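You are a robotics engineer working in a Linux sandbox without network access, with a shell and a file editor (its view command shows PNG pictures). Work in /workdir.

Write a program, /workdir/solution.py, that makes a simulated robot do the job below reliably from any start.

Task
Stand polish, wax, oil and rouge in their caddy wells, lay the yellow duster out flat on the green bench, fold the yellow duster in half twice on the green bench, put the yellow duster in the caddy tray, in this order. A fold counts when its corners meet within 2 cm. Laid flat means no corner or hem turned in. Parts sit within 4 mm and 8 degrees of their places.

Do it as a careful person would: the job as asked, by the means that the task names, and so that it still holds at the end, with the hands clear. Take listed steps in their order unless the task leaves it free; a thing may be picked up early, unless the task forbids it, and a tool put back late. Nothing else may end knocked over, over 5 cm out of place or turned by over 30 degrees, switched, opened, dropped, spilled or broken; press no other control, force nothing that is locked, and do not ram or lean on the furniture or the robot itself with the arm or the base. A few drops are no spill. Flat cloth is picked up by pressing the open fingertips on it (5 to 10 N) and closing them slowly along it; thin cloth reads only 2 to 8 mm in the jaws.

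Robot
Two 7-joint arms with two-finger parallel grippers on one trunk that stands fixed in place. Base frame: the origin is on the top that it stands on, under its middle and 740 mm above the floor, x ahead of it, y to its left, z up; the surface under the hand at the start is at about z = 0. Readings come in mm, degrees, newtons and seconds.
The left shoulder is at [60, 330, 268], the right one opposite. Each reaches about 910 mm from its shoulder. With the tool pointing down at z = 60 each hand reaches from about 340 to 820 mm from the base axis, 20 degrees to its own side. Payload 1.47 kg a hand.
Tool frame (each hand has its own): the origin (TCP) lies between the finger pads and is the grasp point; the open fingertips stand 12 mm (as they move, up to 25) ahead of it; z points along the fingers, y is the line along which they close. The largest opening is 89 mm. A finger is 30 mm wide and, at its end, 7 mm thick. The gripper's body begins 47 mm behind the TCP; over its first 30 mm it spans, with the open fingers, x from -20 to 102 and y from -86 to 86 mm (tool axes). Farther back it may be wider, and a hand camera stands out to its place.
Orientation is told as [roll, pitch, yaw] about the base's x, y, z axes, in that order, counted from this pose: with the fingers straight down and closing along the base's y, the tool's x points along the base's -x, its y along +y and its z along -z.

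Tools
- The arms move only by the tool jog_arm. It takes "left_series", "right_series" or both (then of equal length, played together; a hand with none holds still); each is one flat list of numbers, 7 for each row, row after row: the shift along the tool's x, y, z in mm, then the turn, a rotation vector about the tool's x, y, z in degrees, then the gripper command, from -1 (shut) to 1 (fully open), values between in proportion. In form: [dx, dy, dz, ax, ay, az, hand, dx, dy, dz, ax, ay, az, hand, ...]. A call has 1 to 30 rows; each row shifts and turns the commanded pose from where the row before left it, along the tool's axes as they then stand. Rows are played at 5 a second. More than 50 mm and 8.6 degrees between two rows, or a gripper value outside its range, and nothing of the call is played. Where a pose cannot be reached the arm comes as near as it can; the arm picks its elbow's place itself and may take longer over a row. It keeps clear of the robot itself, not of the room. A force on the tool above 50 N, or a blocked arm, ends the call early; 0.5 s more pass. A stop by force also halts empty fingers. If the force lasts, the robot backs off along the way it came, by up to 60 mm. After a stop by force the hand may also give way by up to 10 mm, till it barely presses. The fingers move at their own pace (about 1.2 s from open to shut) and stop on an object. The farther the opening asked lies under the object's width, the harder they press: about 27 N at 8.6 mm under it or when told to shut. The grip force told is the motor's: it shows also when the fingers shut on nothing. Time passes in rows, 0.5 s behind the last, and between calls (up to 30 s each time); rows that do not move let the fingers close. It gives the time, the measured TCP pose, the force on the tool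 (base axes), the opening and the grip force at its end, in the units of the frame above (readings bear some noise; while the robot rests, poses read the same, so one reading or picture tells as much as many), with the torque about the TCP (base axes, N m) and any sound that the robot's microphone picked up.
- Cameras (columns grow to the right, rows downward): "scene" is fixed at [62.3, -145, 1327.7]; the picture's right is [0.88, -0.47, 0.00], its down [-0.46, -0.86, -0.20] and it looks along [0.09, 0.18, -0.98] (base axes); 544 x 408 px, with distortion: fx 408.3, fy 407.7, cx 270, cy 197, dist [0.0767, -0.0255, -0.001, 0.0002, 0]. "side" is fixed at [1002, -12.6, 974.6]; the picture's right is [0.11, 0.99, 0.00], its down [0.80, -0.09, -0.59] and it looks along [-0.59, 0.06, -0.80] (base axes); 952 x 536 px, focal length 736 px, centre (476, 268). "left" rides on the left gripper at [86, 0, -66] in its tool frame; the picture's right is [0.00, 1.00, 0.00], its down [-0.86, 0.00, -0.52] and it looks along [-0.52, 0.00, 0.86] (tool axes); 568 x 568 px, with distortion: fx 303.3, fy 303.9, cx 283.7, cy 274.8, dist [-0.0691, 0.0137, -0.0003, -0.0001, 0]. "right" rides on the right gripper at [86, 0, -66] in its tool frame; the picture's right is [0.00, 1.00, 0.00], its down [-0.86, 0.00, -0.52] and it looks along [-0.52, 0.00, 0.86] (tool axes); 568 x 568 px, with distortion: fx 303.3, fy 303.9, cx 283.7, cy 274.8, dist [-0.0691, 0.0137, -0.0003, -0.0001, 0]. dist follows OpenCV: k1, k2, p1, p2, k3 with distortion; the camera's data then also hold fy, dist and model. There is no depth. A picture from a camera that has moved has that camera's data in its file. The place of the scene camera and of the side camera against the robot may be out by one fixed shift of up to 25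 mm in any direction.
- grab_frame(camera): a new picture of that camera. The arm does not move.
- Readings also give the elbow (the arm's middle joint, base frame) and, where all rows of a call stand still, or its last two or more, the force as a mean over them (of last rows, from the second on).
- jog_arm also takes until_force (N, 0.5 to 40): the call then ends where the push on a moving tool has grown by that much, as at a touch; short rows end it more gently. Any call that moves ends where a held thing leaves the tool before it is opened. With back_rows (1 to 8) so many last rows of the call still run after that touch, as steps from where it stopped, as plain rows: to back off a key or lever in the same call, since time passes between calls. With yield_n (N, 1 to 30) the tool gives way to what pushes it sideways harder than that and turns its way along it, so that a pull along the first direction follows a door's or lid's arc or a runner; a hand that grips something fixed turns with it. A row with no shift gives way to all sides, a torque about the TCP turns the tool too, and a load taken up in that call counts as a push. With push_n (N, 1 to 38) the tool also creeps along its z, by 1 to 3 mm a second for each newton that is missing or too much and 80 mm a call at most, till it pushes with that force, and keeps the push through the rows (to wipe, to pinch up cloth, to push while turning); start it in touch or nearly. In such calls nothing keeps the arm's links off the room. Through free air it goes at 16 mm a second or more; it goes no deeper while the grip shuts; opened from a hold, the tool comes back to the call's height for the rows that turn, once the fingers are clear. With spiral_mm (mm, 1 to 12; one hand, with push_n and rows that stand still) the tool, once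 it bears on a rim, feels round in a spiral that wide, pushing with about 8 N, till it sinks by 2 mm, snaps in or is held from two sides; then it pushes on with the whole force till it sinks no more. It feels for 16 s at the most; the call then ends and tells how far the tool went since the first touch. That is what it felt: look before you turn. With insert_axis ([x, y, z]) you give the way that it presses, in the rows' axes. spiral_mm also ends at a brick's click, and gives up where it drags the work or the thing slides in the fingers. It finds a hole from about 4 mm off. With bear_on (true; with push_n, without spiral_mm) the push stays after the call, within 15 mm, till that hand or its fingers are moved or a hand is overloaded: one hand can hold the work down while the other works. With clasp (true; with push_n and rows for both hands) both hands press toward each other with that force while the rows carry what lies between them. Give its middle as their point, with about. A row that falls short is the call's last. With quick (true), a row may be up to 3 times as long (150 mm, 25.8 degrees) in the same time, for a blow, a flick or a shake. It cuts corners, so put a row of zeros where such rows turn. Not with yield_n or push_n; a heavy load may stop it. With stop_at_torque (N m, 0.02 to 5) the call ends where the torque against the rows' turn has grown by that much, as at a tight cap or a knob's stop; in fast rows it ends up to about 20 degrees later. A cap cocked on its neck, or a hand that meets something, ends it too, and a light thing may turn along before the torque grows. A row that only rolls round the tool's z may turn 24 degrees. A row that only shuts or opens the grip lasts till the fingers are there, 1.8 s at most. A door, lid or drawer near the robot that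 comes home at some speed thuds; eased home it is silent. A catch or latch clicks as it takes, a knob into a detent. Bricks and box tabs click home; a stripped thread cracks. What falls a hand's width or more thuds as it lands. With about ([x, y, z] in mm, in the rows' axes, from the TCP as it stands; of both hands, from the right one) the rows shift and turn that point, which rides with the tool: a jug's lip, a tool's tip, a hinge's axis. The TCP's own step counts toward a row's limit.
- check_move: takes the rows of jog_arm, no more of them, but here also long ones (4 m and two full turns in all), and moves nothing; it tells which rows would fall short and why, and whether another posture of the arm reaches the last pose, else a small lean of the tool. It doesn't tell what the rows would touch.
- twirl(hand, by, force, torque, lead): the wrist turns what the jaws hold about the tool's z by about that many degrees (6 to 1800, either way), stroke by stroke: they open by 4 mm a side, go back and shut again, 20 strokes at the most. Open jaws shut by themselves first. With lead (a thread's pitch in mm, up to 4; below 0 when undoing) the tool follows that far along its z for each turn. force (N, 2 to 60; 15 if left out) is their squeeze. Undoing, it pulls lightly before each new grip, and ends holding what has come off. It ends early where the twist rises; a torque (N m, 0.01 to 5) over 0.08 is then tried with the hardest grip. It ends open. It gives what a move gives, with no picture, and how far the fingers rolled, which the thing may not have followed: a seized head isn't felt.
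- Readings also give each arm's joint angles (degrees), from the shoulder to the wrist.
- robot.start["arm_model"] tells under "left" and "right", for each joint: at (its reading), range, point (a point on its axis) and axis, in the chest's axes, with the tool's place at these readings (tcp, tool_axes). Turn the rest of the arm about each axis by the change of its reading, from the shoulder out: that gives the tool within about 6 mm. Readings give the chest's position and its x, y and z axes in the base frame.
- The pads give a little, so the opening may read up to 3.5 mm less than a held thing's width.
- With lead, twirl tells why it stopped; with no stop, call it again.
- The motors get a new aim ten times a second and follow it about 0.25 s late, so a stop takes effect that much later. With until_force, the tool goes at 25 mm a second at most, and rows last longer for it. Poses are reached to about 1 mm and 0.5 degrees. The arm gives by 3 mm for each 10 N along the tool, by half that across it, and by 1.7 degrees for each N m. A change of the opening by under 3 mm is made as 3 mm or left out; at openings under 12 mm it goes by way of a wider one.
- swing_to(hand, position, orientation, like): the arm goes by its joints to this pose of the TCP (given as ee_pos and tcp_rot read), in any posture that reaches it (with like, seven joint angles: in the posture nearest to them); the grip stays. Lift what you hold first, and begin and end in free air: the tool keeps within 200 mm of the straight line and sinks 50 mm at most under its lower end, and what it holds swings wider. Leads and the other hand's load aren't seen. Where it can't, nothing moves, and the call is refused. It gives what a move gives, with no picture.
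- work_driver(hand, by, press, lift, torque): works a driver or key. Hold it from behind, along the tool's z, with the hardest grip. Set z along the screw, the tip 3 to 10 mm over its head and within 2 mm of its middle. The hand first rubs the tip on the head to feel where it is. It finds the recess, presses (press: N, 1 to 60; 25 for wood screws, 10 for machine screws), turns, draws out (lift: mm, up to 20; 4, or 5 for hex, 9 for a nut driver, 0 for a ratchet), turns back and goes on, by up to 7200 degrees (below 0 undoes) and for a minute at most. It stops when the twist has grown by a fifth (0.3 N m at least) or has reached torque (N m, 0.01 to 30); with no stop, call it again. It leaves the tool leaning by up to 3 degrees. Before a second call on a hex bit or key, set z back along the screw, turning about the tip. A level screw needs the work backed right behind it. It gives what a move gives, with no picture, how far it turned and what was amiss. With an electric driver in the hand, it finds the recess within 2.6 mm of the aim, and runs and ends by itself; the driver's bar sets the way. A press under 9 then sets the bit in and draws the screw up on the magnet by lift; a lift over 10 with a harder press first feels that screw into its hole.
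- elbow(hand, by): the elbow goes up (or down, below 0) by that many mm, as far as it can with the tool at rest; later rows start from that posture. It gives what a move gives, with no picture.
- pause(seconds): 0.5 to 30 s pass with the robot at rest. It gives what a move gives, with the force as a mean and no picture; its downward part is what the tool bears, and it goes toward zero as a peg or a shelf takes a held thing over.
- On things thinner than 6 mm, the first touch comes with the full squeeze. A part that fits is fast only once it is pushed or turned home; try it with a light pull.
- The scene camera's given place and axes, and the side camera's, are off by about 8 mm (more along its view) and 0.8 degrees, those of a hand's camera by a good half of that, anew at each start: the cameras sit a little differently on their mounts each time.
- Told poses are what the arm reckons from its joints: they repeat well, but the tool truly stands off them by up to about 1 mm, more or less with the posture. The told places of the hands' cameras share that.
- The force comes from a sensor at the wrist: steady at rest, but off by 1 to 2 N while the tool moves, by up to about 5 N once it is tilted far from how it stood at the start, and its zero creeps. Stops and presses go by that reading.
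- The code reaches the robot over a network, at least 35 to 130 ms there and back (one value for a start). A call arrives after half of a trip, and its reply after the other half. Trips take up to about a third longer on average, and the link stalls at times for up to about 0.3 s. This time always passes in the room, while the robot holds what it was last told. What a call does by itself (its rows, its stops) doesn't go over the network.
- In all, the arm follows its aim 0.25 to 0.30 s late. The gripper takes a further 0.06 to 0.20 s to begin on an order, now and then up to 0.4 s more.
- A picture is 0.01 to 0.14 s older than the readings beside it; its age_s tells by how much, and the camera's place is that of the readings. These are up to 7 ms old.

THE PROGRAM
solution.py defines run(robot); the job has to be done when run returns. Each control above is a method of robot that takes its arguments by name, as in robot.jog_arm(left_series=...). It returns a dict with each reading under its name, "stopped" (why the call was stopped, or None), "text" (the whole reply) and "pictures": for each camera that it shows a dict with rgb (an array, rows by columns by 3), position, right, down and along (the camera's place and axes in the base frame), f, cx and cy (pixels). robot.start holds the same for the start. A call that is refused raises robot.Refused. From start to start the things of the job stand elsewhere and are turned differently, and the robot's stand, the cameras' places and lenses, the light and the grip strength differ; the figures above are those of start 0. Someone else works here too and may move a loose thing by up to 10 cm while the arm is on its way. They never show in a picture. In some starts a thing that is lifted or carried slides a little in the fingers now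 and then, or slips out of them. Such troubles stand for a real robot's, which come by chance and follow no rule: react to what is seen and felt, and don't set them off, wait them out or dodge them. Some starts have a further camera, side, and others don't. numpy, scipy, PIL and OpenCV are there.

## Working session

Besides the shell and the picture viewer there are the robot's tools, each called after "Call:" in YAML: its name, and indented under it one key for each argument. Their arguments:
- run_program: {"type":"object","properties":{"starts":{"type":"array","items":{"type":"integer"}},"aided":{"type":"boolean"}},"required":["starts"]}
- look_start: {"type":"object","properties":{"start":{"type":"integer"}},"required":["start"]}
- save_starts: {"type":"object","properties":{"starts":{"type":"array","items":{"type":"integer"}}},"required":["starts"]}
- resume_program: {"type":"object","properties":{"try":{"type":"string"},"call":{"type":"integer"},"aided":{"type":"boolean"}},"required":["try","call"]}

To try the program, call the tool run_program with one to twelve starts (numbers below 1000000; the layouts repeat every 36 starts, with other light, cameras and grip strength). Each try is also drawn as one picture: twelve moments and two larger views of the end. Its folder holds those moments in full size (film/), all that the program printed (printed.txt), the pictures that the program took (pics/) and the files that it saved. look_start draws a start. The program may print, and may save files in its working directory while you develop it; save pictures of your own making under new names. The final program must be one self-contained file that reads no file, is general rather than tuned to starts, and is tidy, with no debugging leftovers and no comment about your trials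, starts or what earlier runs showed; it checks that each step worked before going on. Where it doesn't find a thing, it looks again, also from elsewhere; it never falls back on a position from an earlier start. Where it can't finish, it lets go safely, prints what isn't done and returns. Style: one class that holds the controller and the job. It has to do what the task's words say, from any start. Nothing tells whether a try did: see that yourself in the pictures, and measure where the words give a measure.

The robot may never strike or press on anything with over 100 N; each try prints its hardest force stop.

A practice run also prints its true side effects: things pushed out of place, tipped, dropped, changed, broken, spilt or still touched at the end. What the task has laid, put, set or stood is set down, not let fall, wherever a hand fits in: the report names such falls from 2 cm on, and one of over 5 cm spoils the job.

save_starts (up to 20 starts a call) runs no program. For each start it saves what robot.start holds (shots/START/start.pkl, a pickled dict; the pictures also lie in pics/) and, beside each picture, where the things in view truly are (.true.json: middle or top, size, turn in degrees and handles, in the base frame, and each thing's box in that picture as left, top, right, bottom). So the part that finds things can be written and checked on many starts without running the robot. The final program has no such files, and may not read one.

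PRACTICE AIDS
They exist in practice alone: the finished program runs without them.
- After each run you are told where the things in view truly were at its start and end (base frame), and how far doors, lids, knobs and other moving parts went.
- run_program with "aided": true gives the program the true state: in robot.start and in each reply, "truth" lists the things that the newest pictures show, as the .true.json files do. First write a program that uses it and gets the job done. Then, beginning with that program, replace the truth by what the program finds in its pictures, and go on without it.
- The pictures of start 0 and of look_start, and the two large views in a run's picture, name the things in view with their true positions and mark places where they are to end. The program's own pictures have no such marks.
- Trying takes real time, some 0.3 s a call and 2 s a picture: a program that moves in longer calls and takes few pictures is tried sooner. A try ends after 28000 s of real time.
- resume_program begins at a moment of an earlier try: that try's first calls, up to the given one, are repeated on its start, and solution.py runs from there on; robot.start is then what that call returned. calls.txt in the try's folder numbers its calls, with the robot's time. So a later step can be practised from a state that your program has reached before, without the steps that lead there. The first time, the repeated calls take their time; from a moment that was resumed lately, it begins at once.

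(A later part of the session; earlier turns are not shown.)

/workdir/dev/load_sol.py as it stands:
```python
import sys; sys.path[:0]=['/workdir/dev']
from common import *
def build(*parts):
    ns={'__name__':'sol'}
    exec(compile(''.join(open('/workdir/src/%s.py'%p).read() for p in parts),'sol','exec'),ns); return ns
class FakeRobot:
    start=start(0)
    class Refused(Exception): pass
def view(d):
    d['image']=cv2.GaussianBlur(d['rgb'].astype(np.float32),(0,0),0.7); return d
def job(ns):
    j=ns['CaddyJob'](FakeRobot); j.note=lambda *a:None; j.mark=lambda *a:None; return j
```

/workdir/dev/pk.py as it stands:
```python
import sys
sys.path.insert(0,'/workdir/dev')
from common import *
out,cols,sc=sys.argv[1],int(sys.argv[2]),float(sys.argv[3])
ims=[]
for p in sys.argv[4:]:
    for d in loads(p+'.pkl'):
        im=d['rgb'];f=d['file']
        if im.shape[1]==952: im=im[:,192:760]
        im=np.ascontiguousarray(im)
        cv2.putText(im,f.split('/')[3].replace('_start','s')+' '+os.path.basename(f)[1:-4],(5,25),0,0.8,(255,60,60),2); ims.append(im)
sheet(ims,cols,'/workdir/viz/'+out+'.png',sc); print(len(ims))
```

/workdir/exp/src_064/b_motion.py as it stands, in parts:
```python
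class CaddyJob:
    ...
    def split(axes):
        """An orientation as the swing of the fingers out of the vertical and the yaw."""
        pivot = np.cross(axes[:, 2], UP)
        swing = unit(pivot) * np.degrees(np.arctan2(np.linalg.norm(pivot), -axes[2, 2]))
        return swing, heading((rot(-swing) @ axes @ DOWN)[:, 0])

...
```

```bash
cd /workdir; cat src/c_vision.py src/c2_parts.py
```

```text
    # ---------------------------------------------------------------- pictures

    def picture(self, camera="left"):
        view = self.call("grab_frame", camera=camera)["pictures"][camera]
        return self.develop(dict(view, opening=self.opening("left")), camera)

    def develop(self, view, camera="left"):
        """The view with its colours evened out by those of the bench, and sorted into paints."""
        image = cv2.GaussianBlur(view["rgb"].astype(np.float32), (0, 0), 0.7)
        view = dict(view, image=image)
        if camera not in self.balance:
            colours = self.plan_view(view, np.arange(100, 590, 5), np.arange(-390, 600, 5), 0).reshape(-1, 3)
            colours = colours[colours[:, 1] > 20]
            redness = colours[:, 0] / colours[:, 1]
            self.balance[camera] = (BENCH_COLOUR / np.median(colours[redness < 1.15 * np.percentile(redness, 12)], 0)).astype(np.float32)
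        image *= self.balance[camera]
        return dict(view, **{f"paint {k}": share for k, share in enumerate(self.paints(image[:FINGER_ROW]))})

    def camera(self, view, mount=None):
        mount = self.mount if mount is None else mount
        axes = np.column_stack([view["right"], view["down"], view["along"]])
        return view["position"] + axes @ mount[:3], axes @ rot(mount[3:])

    def project(self, view, points, mount=None):
        eye, axes = self.camera(view, mount)
        local = (points - eye) @ axes
        x, y = (np.clip(local[..., k] / np.maximum(local[..., 2], 1), -1.6, 1.6) for k in (0, 1))
        k1, k2, p1, p2, k3 = view.get("dist", [0] * 5)
        r = x * x + y * y
        gain = 1 + r * (k1 + r * (k2 + r * k3))
        column = view["f"] * (x * gain + 2 * p1 * x * y + p2 * (r + 2 * x * x)) + view["cx"]
        row = view.get("fy", view["f"]) * (y * gain + p1 * (r + 2 * y * y) + 2 * p2 * x * y) + view["cy"]
        return np.stack([column, row], -1)

    @staticmethod
    def sample(image, pixels):
        pixels = pixels.astype(np.float32)
        return cv2.remap(image, pixels[..., 0], pixels[..., 1], cv2.INTER_LINEAR)

    @staticmethod
    def in_sight(view, pixels):
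        """Which pixels lie in the picture and off the fingers."""
        rows, columns = view["image"].shape[:2]
        between = (np.abs(pixels[:, 0] - view["cx"]) < 1.4 * view["opening"] + 25) & (pixels[:, 1] < rows - 45)
        return np.all(pixels > 5, 1) & (pixels[:, 0] < columns - 6) & ((pixels[:, 1] < FINGER_ROW) | between)

    def colours_at(self, view, places, height, layer="image"):
        points = np.concatenate([places, np.full(places.shape[:-1] + (1,), height)], -1)
        return self.sample(view[layer], self.project(view, points))

    def plan_view(self, view, xs, ys, height, layer="image"):
        """The picture laid onto a level plane; rows follow xs and columns ys."""
        return self.colours_at(view, np.stack(np.meshgrid(xs, ys, indexing="ij"), -1), height, layer)

    # ---------------------------------------------------------------- seeing the duster

    @staticmethod
    def yellowness(colours):
        red, green, blue = np.moveaxis(colours, -1, 0)
        return (np.minimum(red, 1.1 * green) - blue - 1.2 * np.maximum(red - 1.3 * green, 0)) / (colours.max(-1) + 12)

    def outline(self, view, height=1.5):
        """The duster's outline, anticlockwise in steps of 2 mm, or None."""
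        xs, ys = np.arange(*MAP_X), np.arange(*MAP_Y)
        yellow = self.yellowness(self.plan_view(view, xs, ys, height))
        if np.sum(yellow > 0.45) < 2000:
            return None
        level = np.median(yellow[yellow > 0.45])
        core = cv2.morphologyEx((yellow > 0.8 * level).astype(np.uint8), cv2.MORPH_OPEN, np.ones((5, 5), np.uint8))
        near = cv2.dilate(core, np.ones((21, 21), np.uint8)) > 0
        ground = np.median(np.r_[yellow[near & (core == 0)], 0])
        mask = (near & (yellow > (level + max(ground, 0.07)) / 2)).astype(np.uint8)
        mask = cv2.morphologyEx(mask, cv2.MORPH_OPEN, np.ones((3, 3), np.uint8))
        mask = cv2.morphologyEx(mask, cv2.MORPH_CLOSE, np.ones((5, 5), np.uint8))
        contours = cv2.findContours(mask, cv2.RETR_EXTERNAL, cv2.CHAIN_APPROX_NONE)[0]
        if not contours or max(map(cv2.contourArea, contours)) < 2000:
            return None
        ring = max(contours, key=cv2.contourArea)[:, 0, ::-1] + np.array([xs[0], ys[0]], float)
        if cv2.contourArea(ring.astype(np.float32), True) < 0:
            ring = ring[::-1]
        ring = np.mean([np.roll(ring, shift, 0) for shift in range(-2, 3)], 0)
        run = np.r_[0, np.cumsum(np.linalg.norm(np.roll(ring, -1, 0) - ring, axis=1))]
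        return np.column_stack([np.interp(np.arange(0, run[-1], 2.0), run[:-1], ring[:, k]) for k in (0, 1)])

    @staticmethod
    def bends(ring, span):
        """Inner angle at each point of the outline, between the points so many steps away."""
        ahead, behind = np.roll(ring, -span, 0) - ring, np.roll(ring, span, 0) - ring
        return np.degrees(np.arctan2(np.sum(across(ahead) * behind, 1), np.sum(ahead * behind, 1))) % 360

    def tips(self, view, ring):
        """Where the outline sticks out, each place with the odds that it is a corner lying free."""
        inward = across(unit(np.roll(ring, -2, 0) - np.roll(ring, 2, 0)))
        depths = np.array([-30.0, -7, 3, 8, 14, 20])[:, None]
        light = np.log(self.colours_at(view, ring[:, None] + inward[:, None] * depths, 1.5)[..., 1] + 1)
        near, far = self.bends(ring, 6), self.bends(ring, 16)
        bend, count, found = (near + far) / 2, len(ring), []
        for i in np.flatnonzero(bend < 150):
            if np.argmin(bend[np.arange(i - 10, i + 11) % count]) != 10:
                continue
            hems = light[np.r_[i - 22:i - 4, i + 5:i + 23] % count]
            shadow, ripple = np.clip(hems[:, 0] - hems[:, 1], 0, 0.4).mean(), hems[:, 2:].std()
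            doubt = 0.07 * abs(near[i] - 100) + 0.02 * abs(far[i] - 93) + 7 * (shadow + ripple) - 2.4
            edges = [unit(ring[(i + 22 * way) % count] - ring[(i + 3 * way) % count]) for way in (1, -1)]
            found.append(dict(index=i, place=ring[i], edges=edges, odds=1 / (1 + np.exp(doubt))))
        return found

    @staticmethod
    def quadrangle(ring):
        """The four corners, anticlockwise, at which the outline's sides meet, and how far it strays."""
        box = cv2.boxPoints(cv2.minAreaRect(ring.astype(np.float32))).astype(float)
        marks = np.sort([np.argmin(np.linalg.norm(ring - corner, axis=1)) for corner in box])
        sides = [np.roll(ring, -a, 0)[:(b - a) % len(ring)] for a, b in zip(marks, np.roll(marks, -1))]
        if min(map(len, sides)) < 40:
            return box, np.inf, np.inf
        corners, blunt = [], 0.0
        for before, after in zip(sides[-1:] + sides[:-1], sides):
            parts = before[-34:-6], after[6:34]
            normals = [np.linalg.svd(part - part.mean(0))[2][1] for part in parts]
            if abs(normals[0] @ normals[1]) > 0.7:
                return box, np.inf, np.inf
            corners.append(np.linalg.solve(normals, [n @ part.mean(0) for n, part in zip(normals, parts)]))
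            blunt = max(blunt, np.linalg.norm(ring - corners[-1], axis=1).min())
        corners = np.array(corners)
        wavy = max(np.abs((side - a) @ across(unit(b - a))).max()
                   for side, a, b in zip(sides, corners, np.roll(corners, -1, 0)))
        return corners, blunt, wavy

    def roughness(self, view, ring, height, margin=4, corner=None):
        """The deepest shading within the outline, or near one corner, in per cent: pleats and curls show by it."""
        low, high = ring.min(0) - 12, ring.max(0) + 12
        xs, ys = map(np.arange, low, high)
        light = np.log(self.plan_view(view, xs, ys, height)[..., :2].sum(-1) + 1)
        inside = cv2.fillPoly(np.zeros_like(light), [np.rint((ring - low)[:, ::-1]).astype(np.int32)], 1)
        inside = cv2.erode(inside, np.ones((2 * margin + 1,) * 2, np.uint8))
        fine, coarse = (cv2.GaussianBlur(light * inside, (0, 0), blur) / (cv2.GaussianBlur(inside, (0, 0), blur) + 1e-6) for blur in (1.5, 8))
        if corner is not None:
            inside *= np.hypot(xs[:, None] - corner[0], ys - corner[1]) < 62
        return 100 * np.sort(np.abs(fine - coarse) * inside, None)[-30]

    def bench_edges(self, view):
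        """Where the bare bench ends: x of its far edge and y of the board's edge."""
        xs, ys = np.arange(280, 720), np.arange(-250, 260)
        colours = self.plan_view(view, xs, ys, 0)
        green = np.sign(colours[..., 1] - 1.22 * colours[..., 0]) * (self.yellowness(colours) < 0.3)
        return (xs[0] + np.median(np.argmax(np.cumsum(green[:, :300], 0), 0)),
                ys[0] + np.median(np.argmax(np.cumsum(green[:240], 1), 1)))

    def near_hem(self, view, first, last, y):
        """The least x between first and last at which the duster shows near y; last if it is hidden."""
        xs = np.arange(first, last)
        yellow = self.yellowness(self.plan_view(view, xs, np.arange(y - 50, y + 50), 2)) > 0.45
        yellow = cv2.morphologyEx(yellow.astype(np.uint8), cv2.MORPH_OPEN, np.ones((7, 7), np.uint8))
        return np.median(np.where(yellow.any(0), xs[np.argmax(yellow, 0)], last))

    # ---------------------------------------------------------------- seeing the caddy

    @staticmethod
    def caddy_edges():
        """Points on the edges of the caddy's top face, and the normals that point onto that face."""
        points, normals = [], []

        def frame(low, high, counts, sense):
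            for axis in (0, 1):
                for level, way in ((low[axis], sense), (high[axis], -sense)):
                    for share in (np.arange(counts[axis]) + 0.5) / counts[axis]:
                        point = np.add(low, share * np.subtract(high, low))
                        point[axis] = level
                        points.append(point)
                        normals.append(way * np.eye(2)[axis])

        frame(-CADDY_HALF, CADDY_HALF, (24, 28), 1)
        frame(TRAY - TRAY_HALF, TRAY + TRAY_HALF, (24, 20), -1)
        frame(WELLS["rouge"] - [13, 19], WELLS["rouge"] + [13, 19], (5, 4), -1)
        for name, radius, count in (("polish", 20, 28), ("wax", 25, 32), ("oil", 11, 16)):
            for angle in np.arange(count) * 360 / count:
                points.append(WELLS[name] + radius * toward(angle))
                normals.append(toward(angle))
        return np.array(points), np.array(normals)

    @staticmethod
    def on_caddy(caddy, places, height=CADDY_TOP):
        level = np.asarray(places, float) @ rot([0, 0, caddy[2]])[:2, :2].T + caddy[:2]
        return np.concatenate([level, np.full(level.shape[:-1] + (1,), height)], -1)

    def seek(self, view, pixels, normals, reach, contrast):
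        """The edge on each normal, near where the whole figure fits best within reach.

        contrast rates the colours inside and outside of an edge.
        """
        steps = np.arange(-reach - 1, reach + 1.01, 0.5)
        colours = self.sample(view["image"], pixels[:, None] + steps[None, :, None] * normals[:, None])
        rating, steps = np.maximum(contrast(colours[:, 4:], colours[:, :-4]), 0), steps[2:-2]
        shifts = np.mgrid[-reach:reach + 1, -reach:reach + 1].reshape(2, -1)
        along = normals @ shifts[:, np.hypot(*shifts) <= reach]
        common = along[:, np.argmax(np.take_along_axis(rating, np.rint(2 * (along + reach)).astype(int), 1).sum(0))]
        best = np.clip(np.argmax(rating * np.exp(-((steps - common[:, None]) / (2 + reach / 2)) ** 2), 1), 1, len(steps) - 2)
        before, peak, after = (rating[np.arange(len(best)), best + k] for k in (-1, 0, 1))
        offset = steps[best] + 0.25 * np.clip((before - after) / np.minimum(before - 2 * peak + after, -1e-6), -2, 2)
        return pixels + offset[:, None] * normals, peak

    @staticmethod
    def settle(misfit, values, weights, prior, spread, scale):
        """Robust Gauss-Newton steps on the values, held to the prior within the spread."""
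        for _ in range(3):
            errors = misfit(values)
            slopes = np.column_stack([(misfit(values + 0.05 * e) - errors) / 0.05 for e in np.eye(len(values))])
            trust = weights / (1 + (errors / scale) ** 2) ** 2
            values = values - np.linalg.solve(slopes.T @ (trust[:, None] * slopes) + np.diag(spread ** -2.0),
                                              slopes.T @ (trust * errors) + (values - prior) / spread**2)
        return values, misfit(values)

    def fit_caddy(self, views, caddy, calibrate=False, reaches=(14, 8, 5, 3, 2, 2), turn=30):
        """The caddy's pose, the camera's mount, and the share of its walls' edges in sight that were found."""
        points, normals = self.caddy_edges()
        values = np.r_[caddy, self.mount]
        prior = np.r_[caddy, np.zeros(6) if calibrate else self.mount]
        spread = np.r_[100, 100, turn, [8, 8, 8, 1.2, 1.2, 1.2] if calibrate else [1e-3] * 6]

        def pixels(view, values, shift=0.0):
            return self.project(view, self.on_caddy(values, points + shift), values[3:])

        def wood(inner, outer):
            warm = inner[..., 0] > 1.15 * inner[..., 2]
            return (inner - outer) @ [1, 0.3, -0.7] / (inner[..., 0].max(1, keepdims=True) + 20) * warm

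        def misfit(values):
            return np.concatenate([np.sum((pixels(view, values)[seen] - at) * normal, 1) for view, seen, normal, at, _ in found])

        for reach in reaches:
            found = []
            for view in views:
                here = pixels(view, values)
                normal = across(unit(pixels(view, values, across(normals)) - here))
                normal *= np.sign(np.sum(normal * (pixels(view, values, normals) - here), 1))[:, None]
                seen = self.in_sight(view, here)
                if seen.sum() > 20:
                    found.append((view, seen, normal[seen], *self.seek(view, here[seen], normal[seen], reach, wood)))
            if not found:
                return caddy, self.mount, 0.0
            weights = np.concatenate([ramp(rating, 0, 0.1) ** 2 for *_, rating in found])
            values, errors = self.settle(misfit, values, weights, prior, spread, reach / 2)
        rims = np.all(np.abs(points - [WELLS["oil"][0], 0]) < [27, CADDY_HALF[1] - 2], 1)
        walls = np.concatenate([~rims[seen] & (at[:, 1] < FINGER_ROW) for _, seen, _, at, _ in found])
        return values[:3], values[3:], np.sum(walls * weights * (np.abs(errors) < 0.4 * reaches[-1])) / max(walls.sum(), 15)

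    def find_caddy(self, view):
        """The rough pose of the patch of wood that is most like the caddy in size, or None."""
        xs, ys = np.arange(120, 640, 2), np.arange(-100, 700, 2)
        red, green, blue = np.moveaxis(self.plan_view(view, xs, ys, CADDY_TOP - 8), -1, 0)
        wood = ((red > green) & (red < 1.35 * green) & (blue > 0.56 * green) & (blue < 0.82 * green)).astype(np.uint8)
        wood = cv2.morphologyEx(wood, cv2.MORPH_CLOSE, np.ones((5, 5), np.uint8))
        wood = cv2.morphologyEx(wood, cv2.MORPH_OPEN, np.ones((7, 7), np.uint8))
        for contour in cv2.findContours(wood, cv2.RETR_EXTERNAL, cv2.CHAIN_APPROX_NONE)[0]:
            box = 2 * cv2.boxPoints(cv2.minAreaRect(contour))[:, ::-1] + [xs[0], ys[0]]
            sides = sorted((box[1] - box[0], box[2] - box[1]), key=np.linalg.norm, reverse=True)
            if np.abs(np.linalg.norm(sides, axis=1) - 2 * CADDY_HALF).max() < 45:
                return np.array([*box.mean(0), (heading(sides[0]) + 90) % 180 - 90])
        return None

    # ---------------------------------------------------------------- seeing the parts

    @staticmethod
    def paints(colours):
        """How well the colours match each paint, from 0 to 1, along a new first axis."""
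        red, green, blue = np.moveaxis(colours, -1, 0)
        warm, cool = (red + 2) / (green + 2), (blue + 2) / (green + 2)
        grey = ramp(warm, 0.68, 0.78) * ramp(warm, 1.1, 1.0) * ramp(cool, 1.25, 1.12)
        lush = 2.2 * green - red - 1.2 * blue
        lit = np.maximum(ramp(lush, 48, 62), ramp(lush / (green + 20), 0.52, 0.62)) * ramp(cool, 0.5, 0.6)
        sheen = ramp(green, 70, 90) * ramp(warm, 0.84, 0.79) * ramp(cool, 0.92, 0.96) * ramp(cool, 1.2, 1.1)
        shaded = ramp(green, 58, 46) * ramp(warm, 0.96, 0.88) * ramp(cool, 0.7, 0.62)
        return np.array([
            0 * red,
            ramp(cool, 1.05, 1.25) * ramp(warm, 0.9, 0.8),
            ramp(warm, 1.2, 1.5) * ramp(cool, 0.6, 0.72),
            np.max([lit, sheen, shaded], 0),
            ramp(warm, 1.17, 1.27) * ramp(cool, 0.66, 0.56),
            grey * ramp(cool, 0.85, 0.93) * ramp(green, 80, 55),
            grey * ramp(cool, 0.7, 0.78) * ramp(green, 50, 70),
            grey * ramp(cool, 0.7, 0.78) * ramp(green, 110, 190)])

    @staticmethod
    def mesh(name):
        """A part's surface as rings of points from the foot up, and the paint between the rings."""
        if name == "rouge":
            corners = np.array([[1.5, -1], [1.5, 1], [-1.5, 1], [-1.5, -1]])
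            section = np.concatenate([np.linspace(a, b, 6, endpoint=False) for a, b in zip(corners, np.roll(corners, -1, 0))])
        else:
            section = toward(np.arange(0, 360, 12)).T
        rings, paints, last = [(0, 0)], [], (0, 0)
        for height, radius, paint in PARTS[name]["profile"]:
            count = 1 + int(abs(height - last[0]) // 6)
            rings += list(np.linspace(last, (height, radius), count + 1)[1:])
            paints += [paint] * count
            last = height, radius
        return np.array([np.column_stack([radius * section, np.full(len(section), height)]) for height, radius in rings]), np.array(paints)

    def surface(self, name, pose):
        return pose[0] + self.meshes[name][0].reshape(-1, 3) @ pose[1].T

    def borders(self, view, name, pose):
        """Where the part's paints end as the camera sees it: points on the part, pixels, inward normals, paints."""
        rings, paints = self.meshes[name]
        foot, axes = pose
        turned = np.roll(rings, -1, 1)
        quad = np.array([rings[:-1], turned[:-1], turned[1:], rings[1:]])
        eye = (self.camera(view)[0] - foot) @ axes
        shown = paints[:, None] * (np.sum(np.cross(quad[2] - quad[0], quad[3] - quad[1]) * (eye - quad[0]), -1) > 0)
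        beyond = [np.pad(shown, ((1, 0), (0, 0)))[:-1], np.roll(shown, -1, 1), np.pad(shown, ((0, 1), (0, 0)))[1:], np.roll(shown, 1, 1)]
        border = (shown > 0) & (shown != beyond) & np.any(quad != np.roll(quad, -1, 0), -1)
        ends = np.array([quad[border], np.roll(quad, -1, 0)[border]])
        places = foot + ends @ axes.T
        pixels = self.project(view, places)
        local = (places[0, :, :2] - self.caddy[:2]) @ rot([0, 0, self.caddy[2]])[:2, :2]
        sunk = (places[0, :, 2] < CADDY_TOP + 2) & np.all(np.abs(local - [WELLS["oil"][0], 0]) < [26, CADDY_HALF[1]], 1)
        seen = self.in_sight(view, pixels.mean(0)) & ~sunk
        return (ends.mean(0)[seen], pixels.mean(0)[seen], -across(unit(pixels[1] - pixels[0]))[seen],
                np.broadcast_to(shown, border.shape)[border][seen])

    def find_borders(self, views, name, pose, reach):
        """For each view of the part: the view, points on the part, normals, the edges' pixels, paints and weights."""
        def contrast(inner, outer):
            own = [np.take_along_axis(self.paints(colours), paints[None, :, None], 0)[0] for colours in (inner, outer)]
            step = np.linalg.norm(inner - outer, axis=-1) / (0.25 * np.linalg.norm(inner + outer, axis=-1) + 10)
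            return np.minimum(step, 1.5) * ramp(own[0] - own[1], -0.3, 0.3) * ramp(own[0], 0, 0.5)

        found = []
        for view in views:
            points, pixels, normals, paints = self.borders(view, name, pose)
            if len(points) > 10:
                edges, rating = self.seek(view, pixels, normals, reach, contrast)
                found.append((view, points, normals, edges, paints, ramp(rating, 0.03, 0.22)))
        return found

    def match(self, views, name, pose, reach=1):
        """The share of the part's borders that show in the views."""
        shares = [np.average(weights, weights=np.where(paints == WHITE, 0.2, 1))
                  for *_, paints, weights in self.find_borders(views, name, pose, reach)]
        return np.sum(shares) / (len(shares) + 0.3 * (len(views) - len(shares)))

    def fit_part(self, views, name, pose, spread=(20, 20, 8, 14, 14, 20), reaches=(12, 8, 5, 3, 2), frame=np.eye(3)):
        """The pose refined on the views; spread bounds its shift and turn along the frame's axes."""
        pivot = np.array([0, 0, PARTS[name]["keys"][0][1]])

        def moved(values):
            axes = rot(frame @ values[3:]) @ pose[1]
            return pose[0] + frame @ values[:3] + (pose[1] - axes) @ pivot, axes

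        def misfit(values):
            foot, axes = moved(values)
            return np.concatenate([np.sum((self.project(view, foot + points @ axes.T) - edges) * normals, 1)
                                   for view, points, normals, edges, *_ in found])

        values = np.zeros(6)
        for reach in reaches:
            found = self.find_borders(views, name, moved(values), reach)
            if found:
                weights = 0.1 * np.concatenate([weights for *_, weights in found])
                values = self.settle(misfit, values, weights, np.zeros(6), np.array(spread, float), 0.7 + reach / 2)[0]
        return moved(values)

    def key_places(self, views, name, lying):
        """The few places where the paints of the part, standing or lying, show in the views, and their height on it."""
        keys, width = PARTS[name].get("lying" * lying, PARTS[name]["keys"]), PARTS[name]["width"]
        blur = 6 if name == "rouge" and lying else width / 10
        xs, ys, heights, odds = np.arange(110, 610, 3), np.arange(-330, 620, 3), [], 1
        for paint, along in keys:
            heights.append(width / 2 + 6 if lying else along + 8)
            seen = sum(np.sqrt(cv2.GaussianBlur(self.plan_view(view, xs, ys, heights[-1], f"paint {paint}"), (0, 0), blur))
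                       for view in views)
            span = 1 + 2 * (abs(along - keys[0][1]) // 3) * lying
            odds = odds * cv2.dilate(seen, np.ones((span, span), np.uint8))
        peaks = np.argwhere((odds == cv2.dilate(odds, np.ones((11, 11), np.uint8))) & (odds > 0.25 * odds.max()))
        return [(np.array([xs[i], ys[k], heights[0]]), keys[0][1]) for i, k in sorted(peaks, key=lambda peak: -odds[tuple(peak)])[:4]]

    def find_part(self, views, name):
        """The part's pose as (middle of its foot, axes with z from the foot up), or None."""
        if name == "rouge":
            stances = [[rot([0, 0, yaw]) for yaw in range(0, 180, 20)],
                       [rot([0, 0, yaw]) @ rot([0, 90, 0]) @ rot([0, 0, spin]) for yaw in range(0, 180, 20) for spin in (0, 90)]]
        else:
            stances = [[np.eye(3)], [rot([0, 0, yaw]) @ rot([0, 90, 0]) for yaw in range(0, 360, 24)]]
        fits = []
        for lying in (0, 1):
            seeds = [(place - along * axes[:, 2], axes) for place, along in self.key_places(views, name, lying) for axes in stances[lying]]
            for seed in sorted(seeds, key=lambda seed: -self.match(views, name, seed, 5))[:4]:
                pose = self.fit_part(views, name, seed)
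                askew = abs(np.degrees(np.arccos(min(pose[1][2, 2], 1))) - 90 * lying)
                afloat = max(abs(self.surface(name, pose)[:, 2].min() - 7) - 10, 0)
                fits.append((self.match(views, name, pose) - 0.003 * askew - 0.008 * afloat, pose))
        self.note("found", name, [(int(100 * fit), pose[0], 100 * pose[1][:, 2]) for fit, pose in sorted(fits, key=lambda fit: -fit[0])[:2]])
        fit, pose = max(fits, key=lambda fit: fit[0], default=(0, None))
        if fit < 0.45:
            return None
        foot, axes = pose
        if axes[2, 2] > np.cos(np.radians(8)):
            foot, axes = self.fit_part(views, name, (foot, rot(-self.split(axes @ DOWN)[0]) @ axes), (20, 20, 8, 0.1, 0.1, 20))
        if name == "rouge" and axes[2, 2] < 0.7 and axes[:2, 2] @ (foot - SHOULDER["left"])[:2] < 0:
            # Its ends are alike: the one farther from the arm counts as the top.
            return foot + PARTS[name]["profile"][-1][0] * axes[:, 2], axes @ rot([180, 0, 0])
        return foot, axes
```

```bash
cd /workdir; cat src/d_parts.py; grep -c untangle runs/06[48]_start*/log.txt | grep -v ":0"; python3 - <<'E'
import glob,re,ast
for f in sorted(glob.glob('/workdir/runs/06[48]_start*/moves.txt')):
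    out=[]
    for l in open(f):
        m=re.findall(r'\(\[[^]]*\], (\[[^]]*\])',l)
        if len(m)==2:
            for h,j in zip('LR',m):
                j=ast.literal_eval(j)
                if abs(j[2])>95: out.append(h+l.split()[0])
    if out: print(f.split('/')[3],len(out),out[:3],out[-1])
E
```

```text
    # ---------------------------------------------------------------- handling the parts

    def leaning(self, point, axes):
        """The left hand's pose, leant as far as is needed to keep the elbow off the wall and the wrist in reach."""
        point = np.asarray(point, float)
        degree = rot(np.cross(UP, unit((point - SHOULDER["left"]) * [1, 1, 0])))
        for _ in range(40):
            if self.elbow_lean("left", point, axes) > ELBOW_LEAN:
                axes = degree @ axes
            elif self.arm_shape("left", point, axes)[2] > REACH[1] - 8:
                axes = degree.T @ axes
        return point, axes

    def look_from(self, eye, target, yaw):
        point, axes = self.viewpoint(eye, target, yaw)
        self.move({"left": [(self.off_wall("left", point, axes), axes, OPEN)], "right": [self.park("right")]})
        self.straighten("left")
        return self.picture()

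    def survey(self, wide=False):
        """Pictures of the bench from three sides, or more; finds the caddy in them."""
        self.mark("survey")
        stands = [([400, -60, 420], [380, 180, 30], 90), ([560, 230, 410], [370, 190, 30], 180), ([400, 420, 420], [390, 200, 30], 270)]
        if wide:
            stands += [([380, 260, 520], [380, 400, 30], 90), ([380, 120, 480], [380, -60, 30], 270), ([350, 150, 480], [420, 120, 30], 30)]
        views = [self.look_from(*stand) for stand in stands]
        for guess in (self.caddy, *map(self.find_caddy, views)):
            if guess is None:
                continue
            caddy, mount, share = self.fit_caddy(views, guess, calibrate=self.caddy is None)
            self.note("caddy", caddy, mount, 100 * share)
            if share > 0.5:
                if self.caddy is None:
                    near = self.look_from(self.on_caddy(caddy, [20, 0], 250), self.on_caddy(caddy, [-80, 0]), 200)
                    self.mount = mount
                    caddy, self.mount, _ = self.fit_caddy([*views, near], caddy, calibrate=True, reaches=(6, 4, 3, 2, 2))
                    self.note("calibrated", caddy, self.mount)
                self.caddy = caddy
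                return views
        if not wide:
            return self.survey(True)
        raise Hitch("the caddy is nowhere to be seen")

    def find_parts(self, wanted):
        """Poses of the parts, looking from more sides unless the wanted ones show at once."""
        for wide in (False, True):
            views = self.survey(wide)
            poses = {name: self.find_part(views, name) for name in PARTS}
            if all(poses[name] is not None for name in wanted):
                break
        return {name: pose for name, pose in poses.items() if pose is not None}

    def in_well(self, name, pose):
        if pose is None:
            return False
        middle = pose[0] + 35 * pose[1][:, 2] - self.on_caddy(self.caddy, WELLS[name], CADDY_FLOOR + 35)
        return np.linalg.norm(middle[:2]) < 8 and abs(middle[2]) < 11 and abs(pose[1][2, 2]) > 0.95

    def obstacles(self, poses):
        """Points on these parts, on the caddy and on the foot of the left arm."""
        pillar = [[*(SHOULDER["left"][:2] + radius * toward(angle)), height]
                  for angle in range(-120, 121, 10) for radius, height in ((68, 10), (55, 50), (55, 90), (55, 130))]
        return np.concatenate([self.on_caddy(self.caddy, self.caddy_edges()[0]), pillar,
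                               *(self.surface(name, pose) for name, pose in poses.items())])

    @staticmethod
    def clearance(point, axes, opening, obstacles):
        """The least gap between the points and the hand, on its way in along its z."""
        x, y, z = ((obstacles - point) @ axes).T
        y = np.abs(y) - opening / 2
        finger = np.max([np.abs(x) - 15, -y, y - 9 - 0.7 * np.maximum(-z, 0), z - FINGERTIP], 0)
        body = np.max([x - 102, -x - np.where(z < -77, 45, 20), y + opening / 2 - 86, z + 47], 0)
        return np.minimum(finger, body).min()

    def grasp(self, name, pose, spin, pitch):
        """Tool pose and width for a grip, spun about the part's axis and pitched away from it."""
        part, (foot, frame) = PARTS[name], pose
        axes = frame @ rot([0, 0, spin]) @ rot([0, pitch, 0]) @ DOWN
        width = 36 if name == "rouge" and spin % 180 else part["width"]
        point = foot + frame[:, 2] * np.interp(abs(pitch), (0, 45), (part["grip"], max(0.53 * part["profile"][-1][0], 32)))
        lowest = (point + (FINGERTIP + 2) * axes[:, 2])[2] - 13 * abs(axes[2, 0]) - (width / 2 + 20) * abs(axes[2, 1])
        back = max(self.surface(name, pose)[:, 2].min() + 2 - lowest, 0) / max(-axes[2, 2], 0.1)
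        return point - back * axes[:, 2], axes, width, back

    def plan_grasp(self, name, poses):
        """Spin and pitch of the best grip: along the part if it can be, else so that it can be stood up."""
        pose, plans = poses[name], []
        others = self.obstacles({other: at for other, at in poses.items() if other != name})
        if pose[1][2, 2] > 0.75:
            choices = [(spin, pitch) for spin in range(0, 360, 90 if name == "rouge" else 10) for pitch in (0, 20, 35, 50)]
        else:
            level = np.degrees(np.arctan2(pose[1][2, 1], pose[1][2, 0]))
            level = 90 * round(level / 90) if name == "rouge" else level
            choices = [(level + (pitch < 0) * 180, pitch) for pitch in (55, 65, 72, 90, 105, 120, -60, -75, -90, -105, -120)]
        for spin, pitch in choices:
            point, axes, width, back = self.grasp(name, pose, spin, pitch)
            roll = abs(self.roll_at("left", point, axes))
            if roll > 168 or back > 24 or not self.can_reach("left", point, axes):
                continue
            gap = min(self.clearance(point, axes, width + 15, others), 3 + self.clearance(point, axes, 200, self.surface(name, pose)),
                      point[2] - 47 * axes[2, 2] + min(102 * axes[2, 0], -20 * axes[2, 0]) - 9)
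            regrips = 0 if pitch == 0 and width == PARTS[name]["width"] else 1 if 0 <= pitch < 80 else 2
            tilt = np.linalg.norm(self.split(axes)[0])
            cost = 30 * regrips + 8 * max(6 - gap, 0) - min(gap, 20) + 0.02 * roll + 0.3 * max(roll - 130, 0) + 0.1 * tilt + self.rng.uniform(0, 2)
            plans.append((cost, spin, pitch, gap))
        self.note("plans", name, sorted(plans)[:2])
        if not plans or min(plans)[3] < self.rng.uniform(-3, 1):
            if pose[1][2, 2] < 0.75:
                self.nudge(name, pose, others)
            raise Hitch(f"there was no room to grip the {name}")
        return min(plans)[1:3]

    def nudge(self, name, pose, others):
        """Draw a lying part away from what hems it in, with the fingertips astride its top."""
        body, tree = self.surface(name, pose), cKDTree(others[:, :2])
        way = max(toward(np.arange(0, 360, 30)).T, key=lambda way: sum(tree.query(body[:, :2] + far * way)[0].min() for far in (6, 14, 24)))
        point, width = np.r_[(pose[0] + 35 * pose[1][:, 2])[:2], body[:, 2].max() + FINGERTIP], max(PARTS[name]["width"] - 18, 4)
        axes = min((tool(heading(pose[1][:, 2]) + turn) for turn in (0, 180)), key=lambda axes: abs(self.roll_at("left", point, axes)))
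        self.note("nudge", name, point, way)
        self.go("left", (*self.leaning([*point[:2], 240], axes), width), self.leaning(point + 12 * UP, axes))
        self.go("left", (self.pos("left") - 36 * UP,), step=3, until_force=3)
        self.go("left", (self.pos("left") + [*(28 * way), 0],), (None, None, None, 2), step=4, push_n=4)
        self.go("left", (self.pos("left") + 15 * UP,), step=4, yield_n=30)

    def take(self, name, poses):
        """Grip the part; returns how it lies in the hand: its foot in the tool's frame and the pitch."""
        spin, pitch = self.plan_grasp(name, poses)
        point, axes, width, _ = self.grasp(name, poses[name], spin, pitch)
        hover = point - 75 * axes[:, 2]
        self.go("left", (*self.leaning([*hover[:2], 240], axes), OPEN))
        self.straighten("left")
        self.go("left", self.leaning(hover, axes))
        self.mark(name + "_hover")
        view = self.picture()
        tilt = 0.1 if poses[name][1][2, 2] > 0.999 else 3
        pose = self.fit_part([view], name, poses[name], (10, 10, 1.5, tilt, tilt, 10), (16, 10, 6, 4, 3))
        share = self.match([view], name, pose, 3)
        self.note("hover", name, pose[0], 100 * pose[1][:, 2], 100 * share)
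        if share < 0.4 or np.linalg.norm(pose[0] - poses[name][0]) > 14:
            raise Hitch(f"the {name} is no longer where it was")
        point, axes, width, _ = self.grasp(name, pose, spin, pitch)
        sweep = np.array([[[x, side * y, FINGERTIP] for x in range(-18, 19, 4)] for y in width / 2 + np.arange(4, 23, 3) for side in (1, -1)])
        colours = self.sample(view["image"], self.project(view, point + sweep @ axes.T))
        self.note("cloth under fingers", int(np.sum((self.yellowness(colours) > 0.5) & (colours[..., 1] > 65))))
        if np.sum((self.yellowness(colours) > 0.5) & (colours[..., 1] > 65)) > 2 and self.tug_duster(point[:2], poses):
            raise Hitch(f"the duster lay against the {name}")
        self.go("left", (None, None, width + 15, 2), self.leaning(point - 45 * axes[:, 2], axes), step=20)
        if self.go("left", (point, axes), step=5, until_force=6):
            raise Hitch(f"the hand met something on its way to the {name}")
        self.go("left", (None, None, width - 8, 4), (None, None, None, 2))
        self.note("gripped", name, self.opening("left"), self.pos("left"), self.force("left"))
        if not -5 < self.opening("left") - width < 3:
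            raise Hitch(f"the {name} is not square in the jaws")
        return (pose[0] - self.pos("left")) @ self.ori("left") * [1, 0, 1], pitch, width

    def tug_duster(self, place, poses):
        """Pull the duster a little away from this place; False if there is nowhere to take hold of it."""
        self.mark("tug")
        view = self.look_from([max(place[0], 380), place[1] - 20, 420], [*(place - [0, 50]), 0], 180)
        ring = self.outline(view, 8)
        if ring is None or np.linalg.norm(ring - place, axis=1).min() > 60:
            return False
        obstacles = self.obstacles(poses)
        inner = ring + 18 * across(unit(np.roll(ring, -5, 0) - np.roll(ring, 5, 0)))
        for grip in sorted(inner[::6], key=lambda grip: np.linalg.norm(grip - place)):
            point = np.array([*grip, FINGERTIP])
            for yaw in (90, 135, 180, 225):
                if self.can_reach("left", point, tool(yaw)) and self.clearance(point, tool(yaw), BITE, obstacles) > 12:
                    end = np.clip(grip + 110 * unit(unit(grip - place) - [0, 1]), [250, -250], [500, np.inf])
                    self.pinch({"left": (grip, yaw)}, BITE)
                    self.go("left", ([*end, 60],), (None, None, BITE + 10, 3), ([*end, 180],), step=20)
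                    return True
        return False

    def check_part(self, view, name, hold):
        """How the part lies in the hand by now."""
        foot, pitch, width = hold
        if abs(self.opening("left") - width) > 5.5:
            raise Hitch(f"the {name} has left the hand")
        point, axes = self.pos("left"), self.ori("left")
        spin = 0 if width == PARTS[name]["width"] else 90
        start = point + axes @ foot, axes @ DOWN @ rot([0, -pitch, 0]) @ rot([0, 0, spin])
        pose = self.fit_part([view], name, start, (4, 0.7, 8, 0.7, 8, 0.7), (24, 14, 8, 5, 4), axes)
        share, top = self.match([view], name, pose, 4), pose[1][:, 2] @ axes
        seen = (pose[0] - point) @ axes * [1, 0, 1], np.degrees(np.arctan2(top[0], -top[2])), width
        self.note("in hand", name, "was", hold, "seen", seen, 100 * share)
        if share < 0.4:
            return hold
        slid = np.linalg.norm(seen[0] - foot) > 3 or abs(seen[1] - pitch) > 3
        return seen if slid else ((foot + seen[0]) / 2, pitch, width)

    def lift_over(self, name, poses, place, axes):
        """Take what the hand holds to this place, no higher than the way asks for."""
        point, now = self.pos("left"), self.ori("left")
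        points = self.obstacles({other: at for other, at in poses.items() if other != name})
        way = np.linspace(point[:2], place, 40)
        aside = np.linalg.norm(points[:, None, :2] - way, axis=2).min(1)
        reach = np.linalg.norm(self.surface(name, poses[name])[:, :2] - point[:2], axis=1).max()
        hang = point[2] - self.surface(name, poses[name])[:, 2].min()
        tops = points[:, 2] + np.where(aside < reach + 15, hang, np.where(aside < 70, FINGERTIP + 8, 0))
        height = max(CADDY_TOP + hang, tops[aside < 135].max(initial=0), point[2]) + 16
        self.go("left", (point + 14 * UP,), self.leaning([*point[:2], height], now), self.leaning([*place, height], axes), step=25)
        self.straighten("left")

    def release(self, width):
        """Open the jaws and draw the hand off what it has set down."""
        point, axes = self.pos("left"), self.ori("left")
        clear = point - 50 * axes[:, 2] + 8 * UP
        self.go("left", (None, None, min(width + 16, OPEN), 4), (point + 8 * UP,), self.leaning(clear, axes), self.leaning(clear + 40 * UP, axes), step=20)
        yaw = self.split(axes)[1]
        self.go("left", (*self.leaning([max(clear[0], 340), clear[1], 260], tool(yaw)), OPEN))

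    def seat(self, name, poses, hold):
        """Stand the part in its well."""
        self.lift_over(name, poses, self.on_caddy(self.caddy, WELLS[name] + [80, 0])[:2], tool(270 + self.caddy[2]))

        def over_well(height):
            axes = tool(270 + self.caddy[2]) @ rot([0, hold[1], 0])
            return self.on_caddy(self.caddy, WELLS[name], height) - axes @ hold[0], axes

        point, axes = over_well(CADDY_TOP + 17)
        self.go("left", ([*self.pos("left")[:2], point[2]], axes), (point, axes), (None, None, None, 2), step=25)
        self.mark(name + "_held")
        view = self.picture()
        hold = self.check_part(view, name, hold)
        caddy, _, share = self.fit_caddy([view], self.caddy, reaches=(18, 10, 6, 4, 4), turn=0.3)
        self.note("well", self.on_caddy(caddy, WELLS[name]), "was", self.on_caddy(self.caddy, WELLS[name]), 100 * share)
        if share < 0.35:
            raise Hitch("the caddy is no longer where it was")
        self.caddy = caddy
        self.go("left", over_well(CADDY_TOP + 7), step=10)
        self.go("left", over_well(CADDY_FLOOR - 8), step=4, until_force=4)

        def depth():
            return CADDY_TOP - (self.pos("left") + self.ori("left") @ hold[0])[2]

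        self.note("down", name, depth(), self.force("left"))
        for spiral in (4, 7):
            if depth() < 20:
                self.go("left", (None, None, None, 3), push_n=8, spiral_mm=spiral)
                self.note("spiral", name, depth(), self.force("left"))
        if depth() < 12:
            raise Hitch(f"the {name} does not go into its well")
        self.release(hold[2])

    def set_in_tray(self, name, poses, hold):
        """Stand the part in the tray, or lay it there so that the next grip can stand it up."""
        def stance():
            pitch = hold[1]
            axes = tool(self.caddy[2] + (90 if standing or pitch > 0 else 270)) @ rot([0, pitch - (0 if standing else 90 * np.sign(pitch)), 0])
            bottom = self.surface(name, (axes @ hold[0], axes @ DOWN @ rot([0, -pitch, 0]) @ rot([0, 0, spin])))[:, 2].min()
            return np.array([*place, CADDY_FLOOR - bottom]), axes

        standing, spin = -15 < hold[1] < 80, 0 if hold[2] == PARTS[name]["width"] else 90
        others = self.obstacles({other: at for other, at in poses.items() if other != name})
        places = self.on_caddy(self.caddy, TRAY + np.outer([10, 45, -20], [1, 0]) + [0, -45 if standing else 35])[:, :2]
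        place = max(places, key=lambda place: min(np.linalg.norm(others[:, :2] - place, axis=1).min(), 55))
        point, axes = stance()
        turn = self.split(axes)[1] - self.split(self.ori("left"))[1]
        self.lift_over(name, poses, place, rot([0, 0, turn]) @ self.ori("left"))
        self.go("left", (point + 45 * UP, axes), (None, None, None, 2), step=20)
        self.mark(name + "_tray")
        hold = self.check_part(self.picture(), name, hold)
        point, axes = stance()
        self.go("left", (point + 14 * UP, axes), step=15)
        self.go("left", (point - 14 * UP,), step=3, until_force=3)
        self.note("tray", name, self.pos("left") - point, self.force("left"))
        self.release(hold[2])

    def back_off(self):
        """Put down in the tray whatever part the left hand has, and raise the hand."""
        width = self.opening("left")
        if width > self.grip["left"] + 3 and self.pos("left")[2] > 85:
            place = self.on_caddy(self.caddy, TRAY)[:2]
            height = max(self.pos("left")[2], 125)
            self.go("left", self.leaning([*self.pos("left")[:2], height], self.ori("left")), ([*place, height],), step=25)
            self.go("left", ([*place, CADDY_FLOOR + FINGERTIP],), step=4, until_force=3)
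        self.release(width if width > self.grip["left"] + 3 else self.grip["left"] - 16)

    def fill_wells(self):
        """Stand the parts in their wells, in order; returns those that are not there in the end."""
        tries = dict.fromkeys(PARTS, 0)
        while True:
            hopeful = [name for name in PARTS if tries[name] < 12]
            poses = self.poses = self.find_parts(hopeful)
            missing = [name for name in PARTS if not self.in_well(name, poses.get(name))]
            name = next((name for name in missing if name in hopeful), None)
            if name is None:
                return missing
            tries[name] += 1
            if name not in poses:
                tries[name] += 4
                continue
            try:
                hold = self.take(name, poses)
                if hold[1] == 0 and hold[2] == PARTS[name]["width"]:
                    self.seat(name, poses, hold)
                else:
                    self.set_in_tray(name, poses, hold)
            except Hitch as hitch:
                self.note("HITCH", hitch)
                self.persist(self.back_off)

runs/064_start98/log.txt:1
runs/064_start99/log.txt:1
runs/068_start114/log.txt:1
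064_start101 134 ['R191', 'R192', 'R193'] R336
064_start96 38 ['R145', 'R146', 'R147'] R186
064_start98 81 ['R179', 'R180', 'R181'] R304
064_start99 88 ['R167', 'R168', 'R169'] R260
068_start111 15 ['R311', 'R312', 'R314'] R326
068_start114 13 ['R184', 'R186', 'R187'] R197
068_start116 95 ['R210', 'R211', 'R212'] R313
```

```bash
cd /workdir; python3 dev/pk.py n2 8 0.42 '068_start107/p*left_hung*' '068_start109/p*left_hung*' '068_start110/p*left_hung*' '068_start111/p*left_hung*' '068_start112/p*left_hung*' '068_start113/p*left_hung*' '068_start117/p*left_hung*' '068_start107/p*left_clamped*' '068_start109/p*left_clamped*' '068_start110/p*left_clamped*' '068_start111/p*left_clamped*' '068_start112/p*left_clamped*' '068_start113/p*left_clamped*' '068_start117/p*left_clamped*' '068_start*/p*left_slid*'; python3 dev/zoom.py n3 6 480 60 952 460 0.68 '068_start109/p459*' '068_start109/p463*' '068_start110/p28*side*' '068_start111/p25*side*' '068_start112/p28*side*' '068_start113/p20*side*' '068_start113/p34*side*' '068_start117/p3[23]*side*' '068_start107/p24*side*'; timeout 200 python3 dev/chk3.py 64 fold2,stowed | cut -c1-200
```

```text
32
fold2 18
  err 7 top 20 dz 6 068s107p220 [0, 2, 3, 8] 2.8 3.6 [3.0, 2.1, 1.9, 2.0] [3.3, 3.1, 2.9]
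  err 10 top 33 dz 10 068s110p262 [-2, 3, 4, 6] 3.7 4.1 [3.0, 2.3, 2.0, 2.0] [5.0, 3.7, 3.5]
  err 10 top 16 dz 7 068s111p232 [-3, -1, 1, 6] 2.5 3.0 [3.2, 2.6, 2.2, 2.1] [4.2, 3.7, 3.7]
  err 11 top 16 dz 9 068s109p436 [-2, 2, 2, 6] 1.9 3.0 [2.0, 2.0, 1.9, 1.8] [3.1, 2.8, 2.3]
  err 11 top 19 dz 8 068s113p182 [-2, 0, 1, 7] 4.2 4.3 [5.3, 1.9, 1.7, 1.8] [3.7, 3.5, 3.5]
  err 12 top 19 dz 11 068s113p323 [1, 1, 3, 9] 2.6 3.7 [1.7, 1.6, 1.4, 1.4] [3.4, 3.3, 2.6]
  err 12 top 19 dz 9 068s112p262 [-1, 0, 2, 5] 2.2 4.3 [4.5, 1.4, 1.4, 1.5] [3.6, 2.9, 2.9]
  err 12 top 19 dz 7 064s96p265 [-1, 0, 5, 7] 4.5 3.6 [12.0, 3.8, 1.9, 1.9] [4.2, 3.2, 2.9]
  err 14 top 18 dz 8 068s117p304 [-2, 0, 2, 9] 3.8 4.1 [11.5, 3.7, 2.6, 2.7] [5.7, 3.2, 3.3]
  err 15 top 19 dz 9 065s13p027 [-1, 0, 2, 9] 2.9 4.7 [8.7, 8.3, 1.9, 2.0] [12.2, 3.9, 3.7]
  err 15 top 19 dz 6 064s97p253 [0, 1, 2, 8] 5.1 3.7 [5.3, 6.5, 4.3, 2.3] [16.1, 8.2, 3.6]
  err 16 top 19 dz 9 067s13p028 [-1, 0, 4, 8] 5.5 4.6 [8.9, 9.1, 3.4, 2.0] [12.7, 3.8, 3.7]
  err 18 top 31 dz 13 064s98p281 [-9, -1, 6, 13] 6.2 6.8 [8.3, 2.7, 3.1, 2.8] [19.0, 10.5, 10.5]
  err 19 top 21 dz 14 064s95p295 [-3, -2, -1, 6] 1.9 2.7 [10.1, 4.0, 2.8, 2.8] [10.9, 12.5, 8.5]
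  err 20 top 17 dz 13 064s100p302 [-2, 5, 6, 8] 2.3 9.7 [12.9, 2.3, 2.2, 1.9] [4.5, 3.4, 3.1]
  err 21 top 18 dz 17 064s102p379 [-2, 3, 6, 7] 1.0 5.7 [3.1, 2.3, 2.0, 2.0] [3.1, 3.1, 2.9]
  err 22 top 21 dz 20 064s106p369 [-2, 0, 2, 7] 0.7 3.4 [3.2, 2.4, 2.2, 1.9] [3.4, 3.2, 2.9]
  err 31 top 27 dz 26 064s105p278 [-2, -1, 1, 6] 2.8 3.5 [4.3, 4.1, 2.9, 2.5] [10.0, 8.6, 8.6]
stowed 13
  err 6 top 22 dz 6 068s112p292 [-1, 0, 1, 6] 2.1 3.6 [2.4, 2.8, 2.3, 1.9] [6.5, 6.3, 5.9]
  err 9 top 17 dz 7 068s111p263 [-8, 1, 3, 4] 3.4 4.1 [2.0, 1.8, 1.7, 1.7] [4.3, 3.9, 3.1]
  err 9 top 19 dz 5 068s113p213 [0, 1, 1, 7] 3.6 5.0 [2.8, 2.8, 3.0, 2.9] [3.7, 3.3, 2.9]
  err 12 top 39 dz 9 068s109p467 [-22, -10, -3, 2] 2.7 8.4 [6.3, 6.5, 6.0, 5.5] [11.8, 12.6, 12.0]
  err 13 top 20 dz 8 068s107p250 [-3, 1, 1, 3] 4.1 9.4 [2.6, 2.7, 2.4, 2.3] [3.9, 3.7, 3.7]
  err 14 top 29 dz 7 067s13p059 [-13, -3, 0, 2] 4.2 10.1 [2.5, 2.4, 2.4, 2.3] [4.6, 3.9, 4.0]
  err 15 top 22 dz 4 068s117p335 [-15, -4, 5, 6] 9.6 9.1 [3.5, 2.2, 1.9, 1.7] [7.7, 7.5, 7.5]
  err 16 top 26 dz 8 066s13p029 [-10, -7, 0, 3] 2.4 9.4 [9.4, 5.2, 1.5, 1.3] [16.0, 6.8, 5.9]
  err 18 top 36 dz 12 068s113p353 [-26, -5, -1, 11] 3.5 15.9 [6.8, 2.1, 2.0, 1.9] [5.0, 5.1, 5.2]
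  err 19 top 22 dz 8 065s13p057 [-6, -5, 1, 4] 2.5 9.1 [10.3, 9.5, 6.3, 1.4] [19.6, 14.7, 6.4]
  err 23 top 22 dz 8 064s97p282 [-2, 0, 8, 13] 2.7 4.4 [5.4, 4.8, 5.0, 4.9] [14.3, 13.4, 12.6]
  err 23 top 19 dz 10 064s102p408 [-8, 4, 5, 9] 3.0 11.3 [9.9, 7.0, 4.5, 3.9] [11.2, 6.0, 5.8]
  err 24 top 28 dz 9 068s110p293 [-21, 0, 2, 3] 3.2 11.1 [10.5, 9.4, 7.1, 5.1] [9.4, 5.7, 4.2]
```

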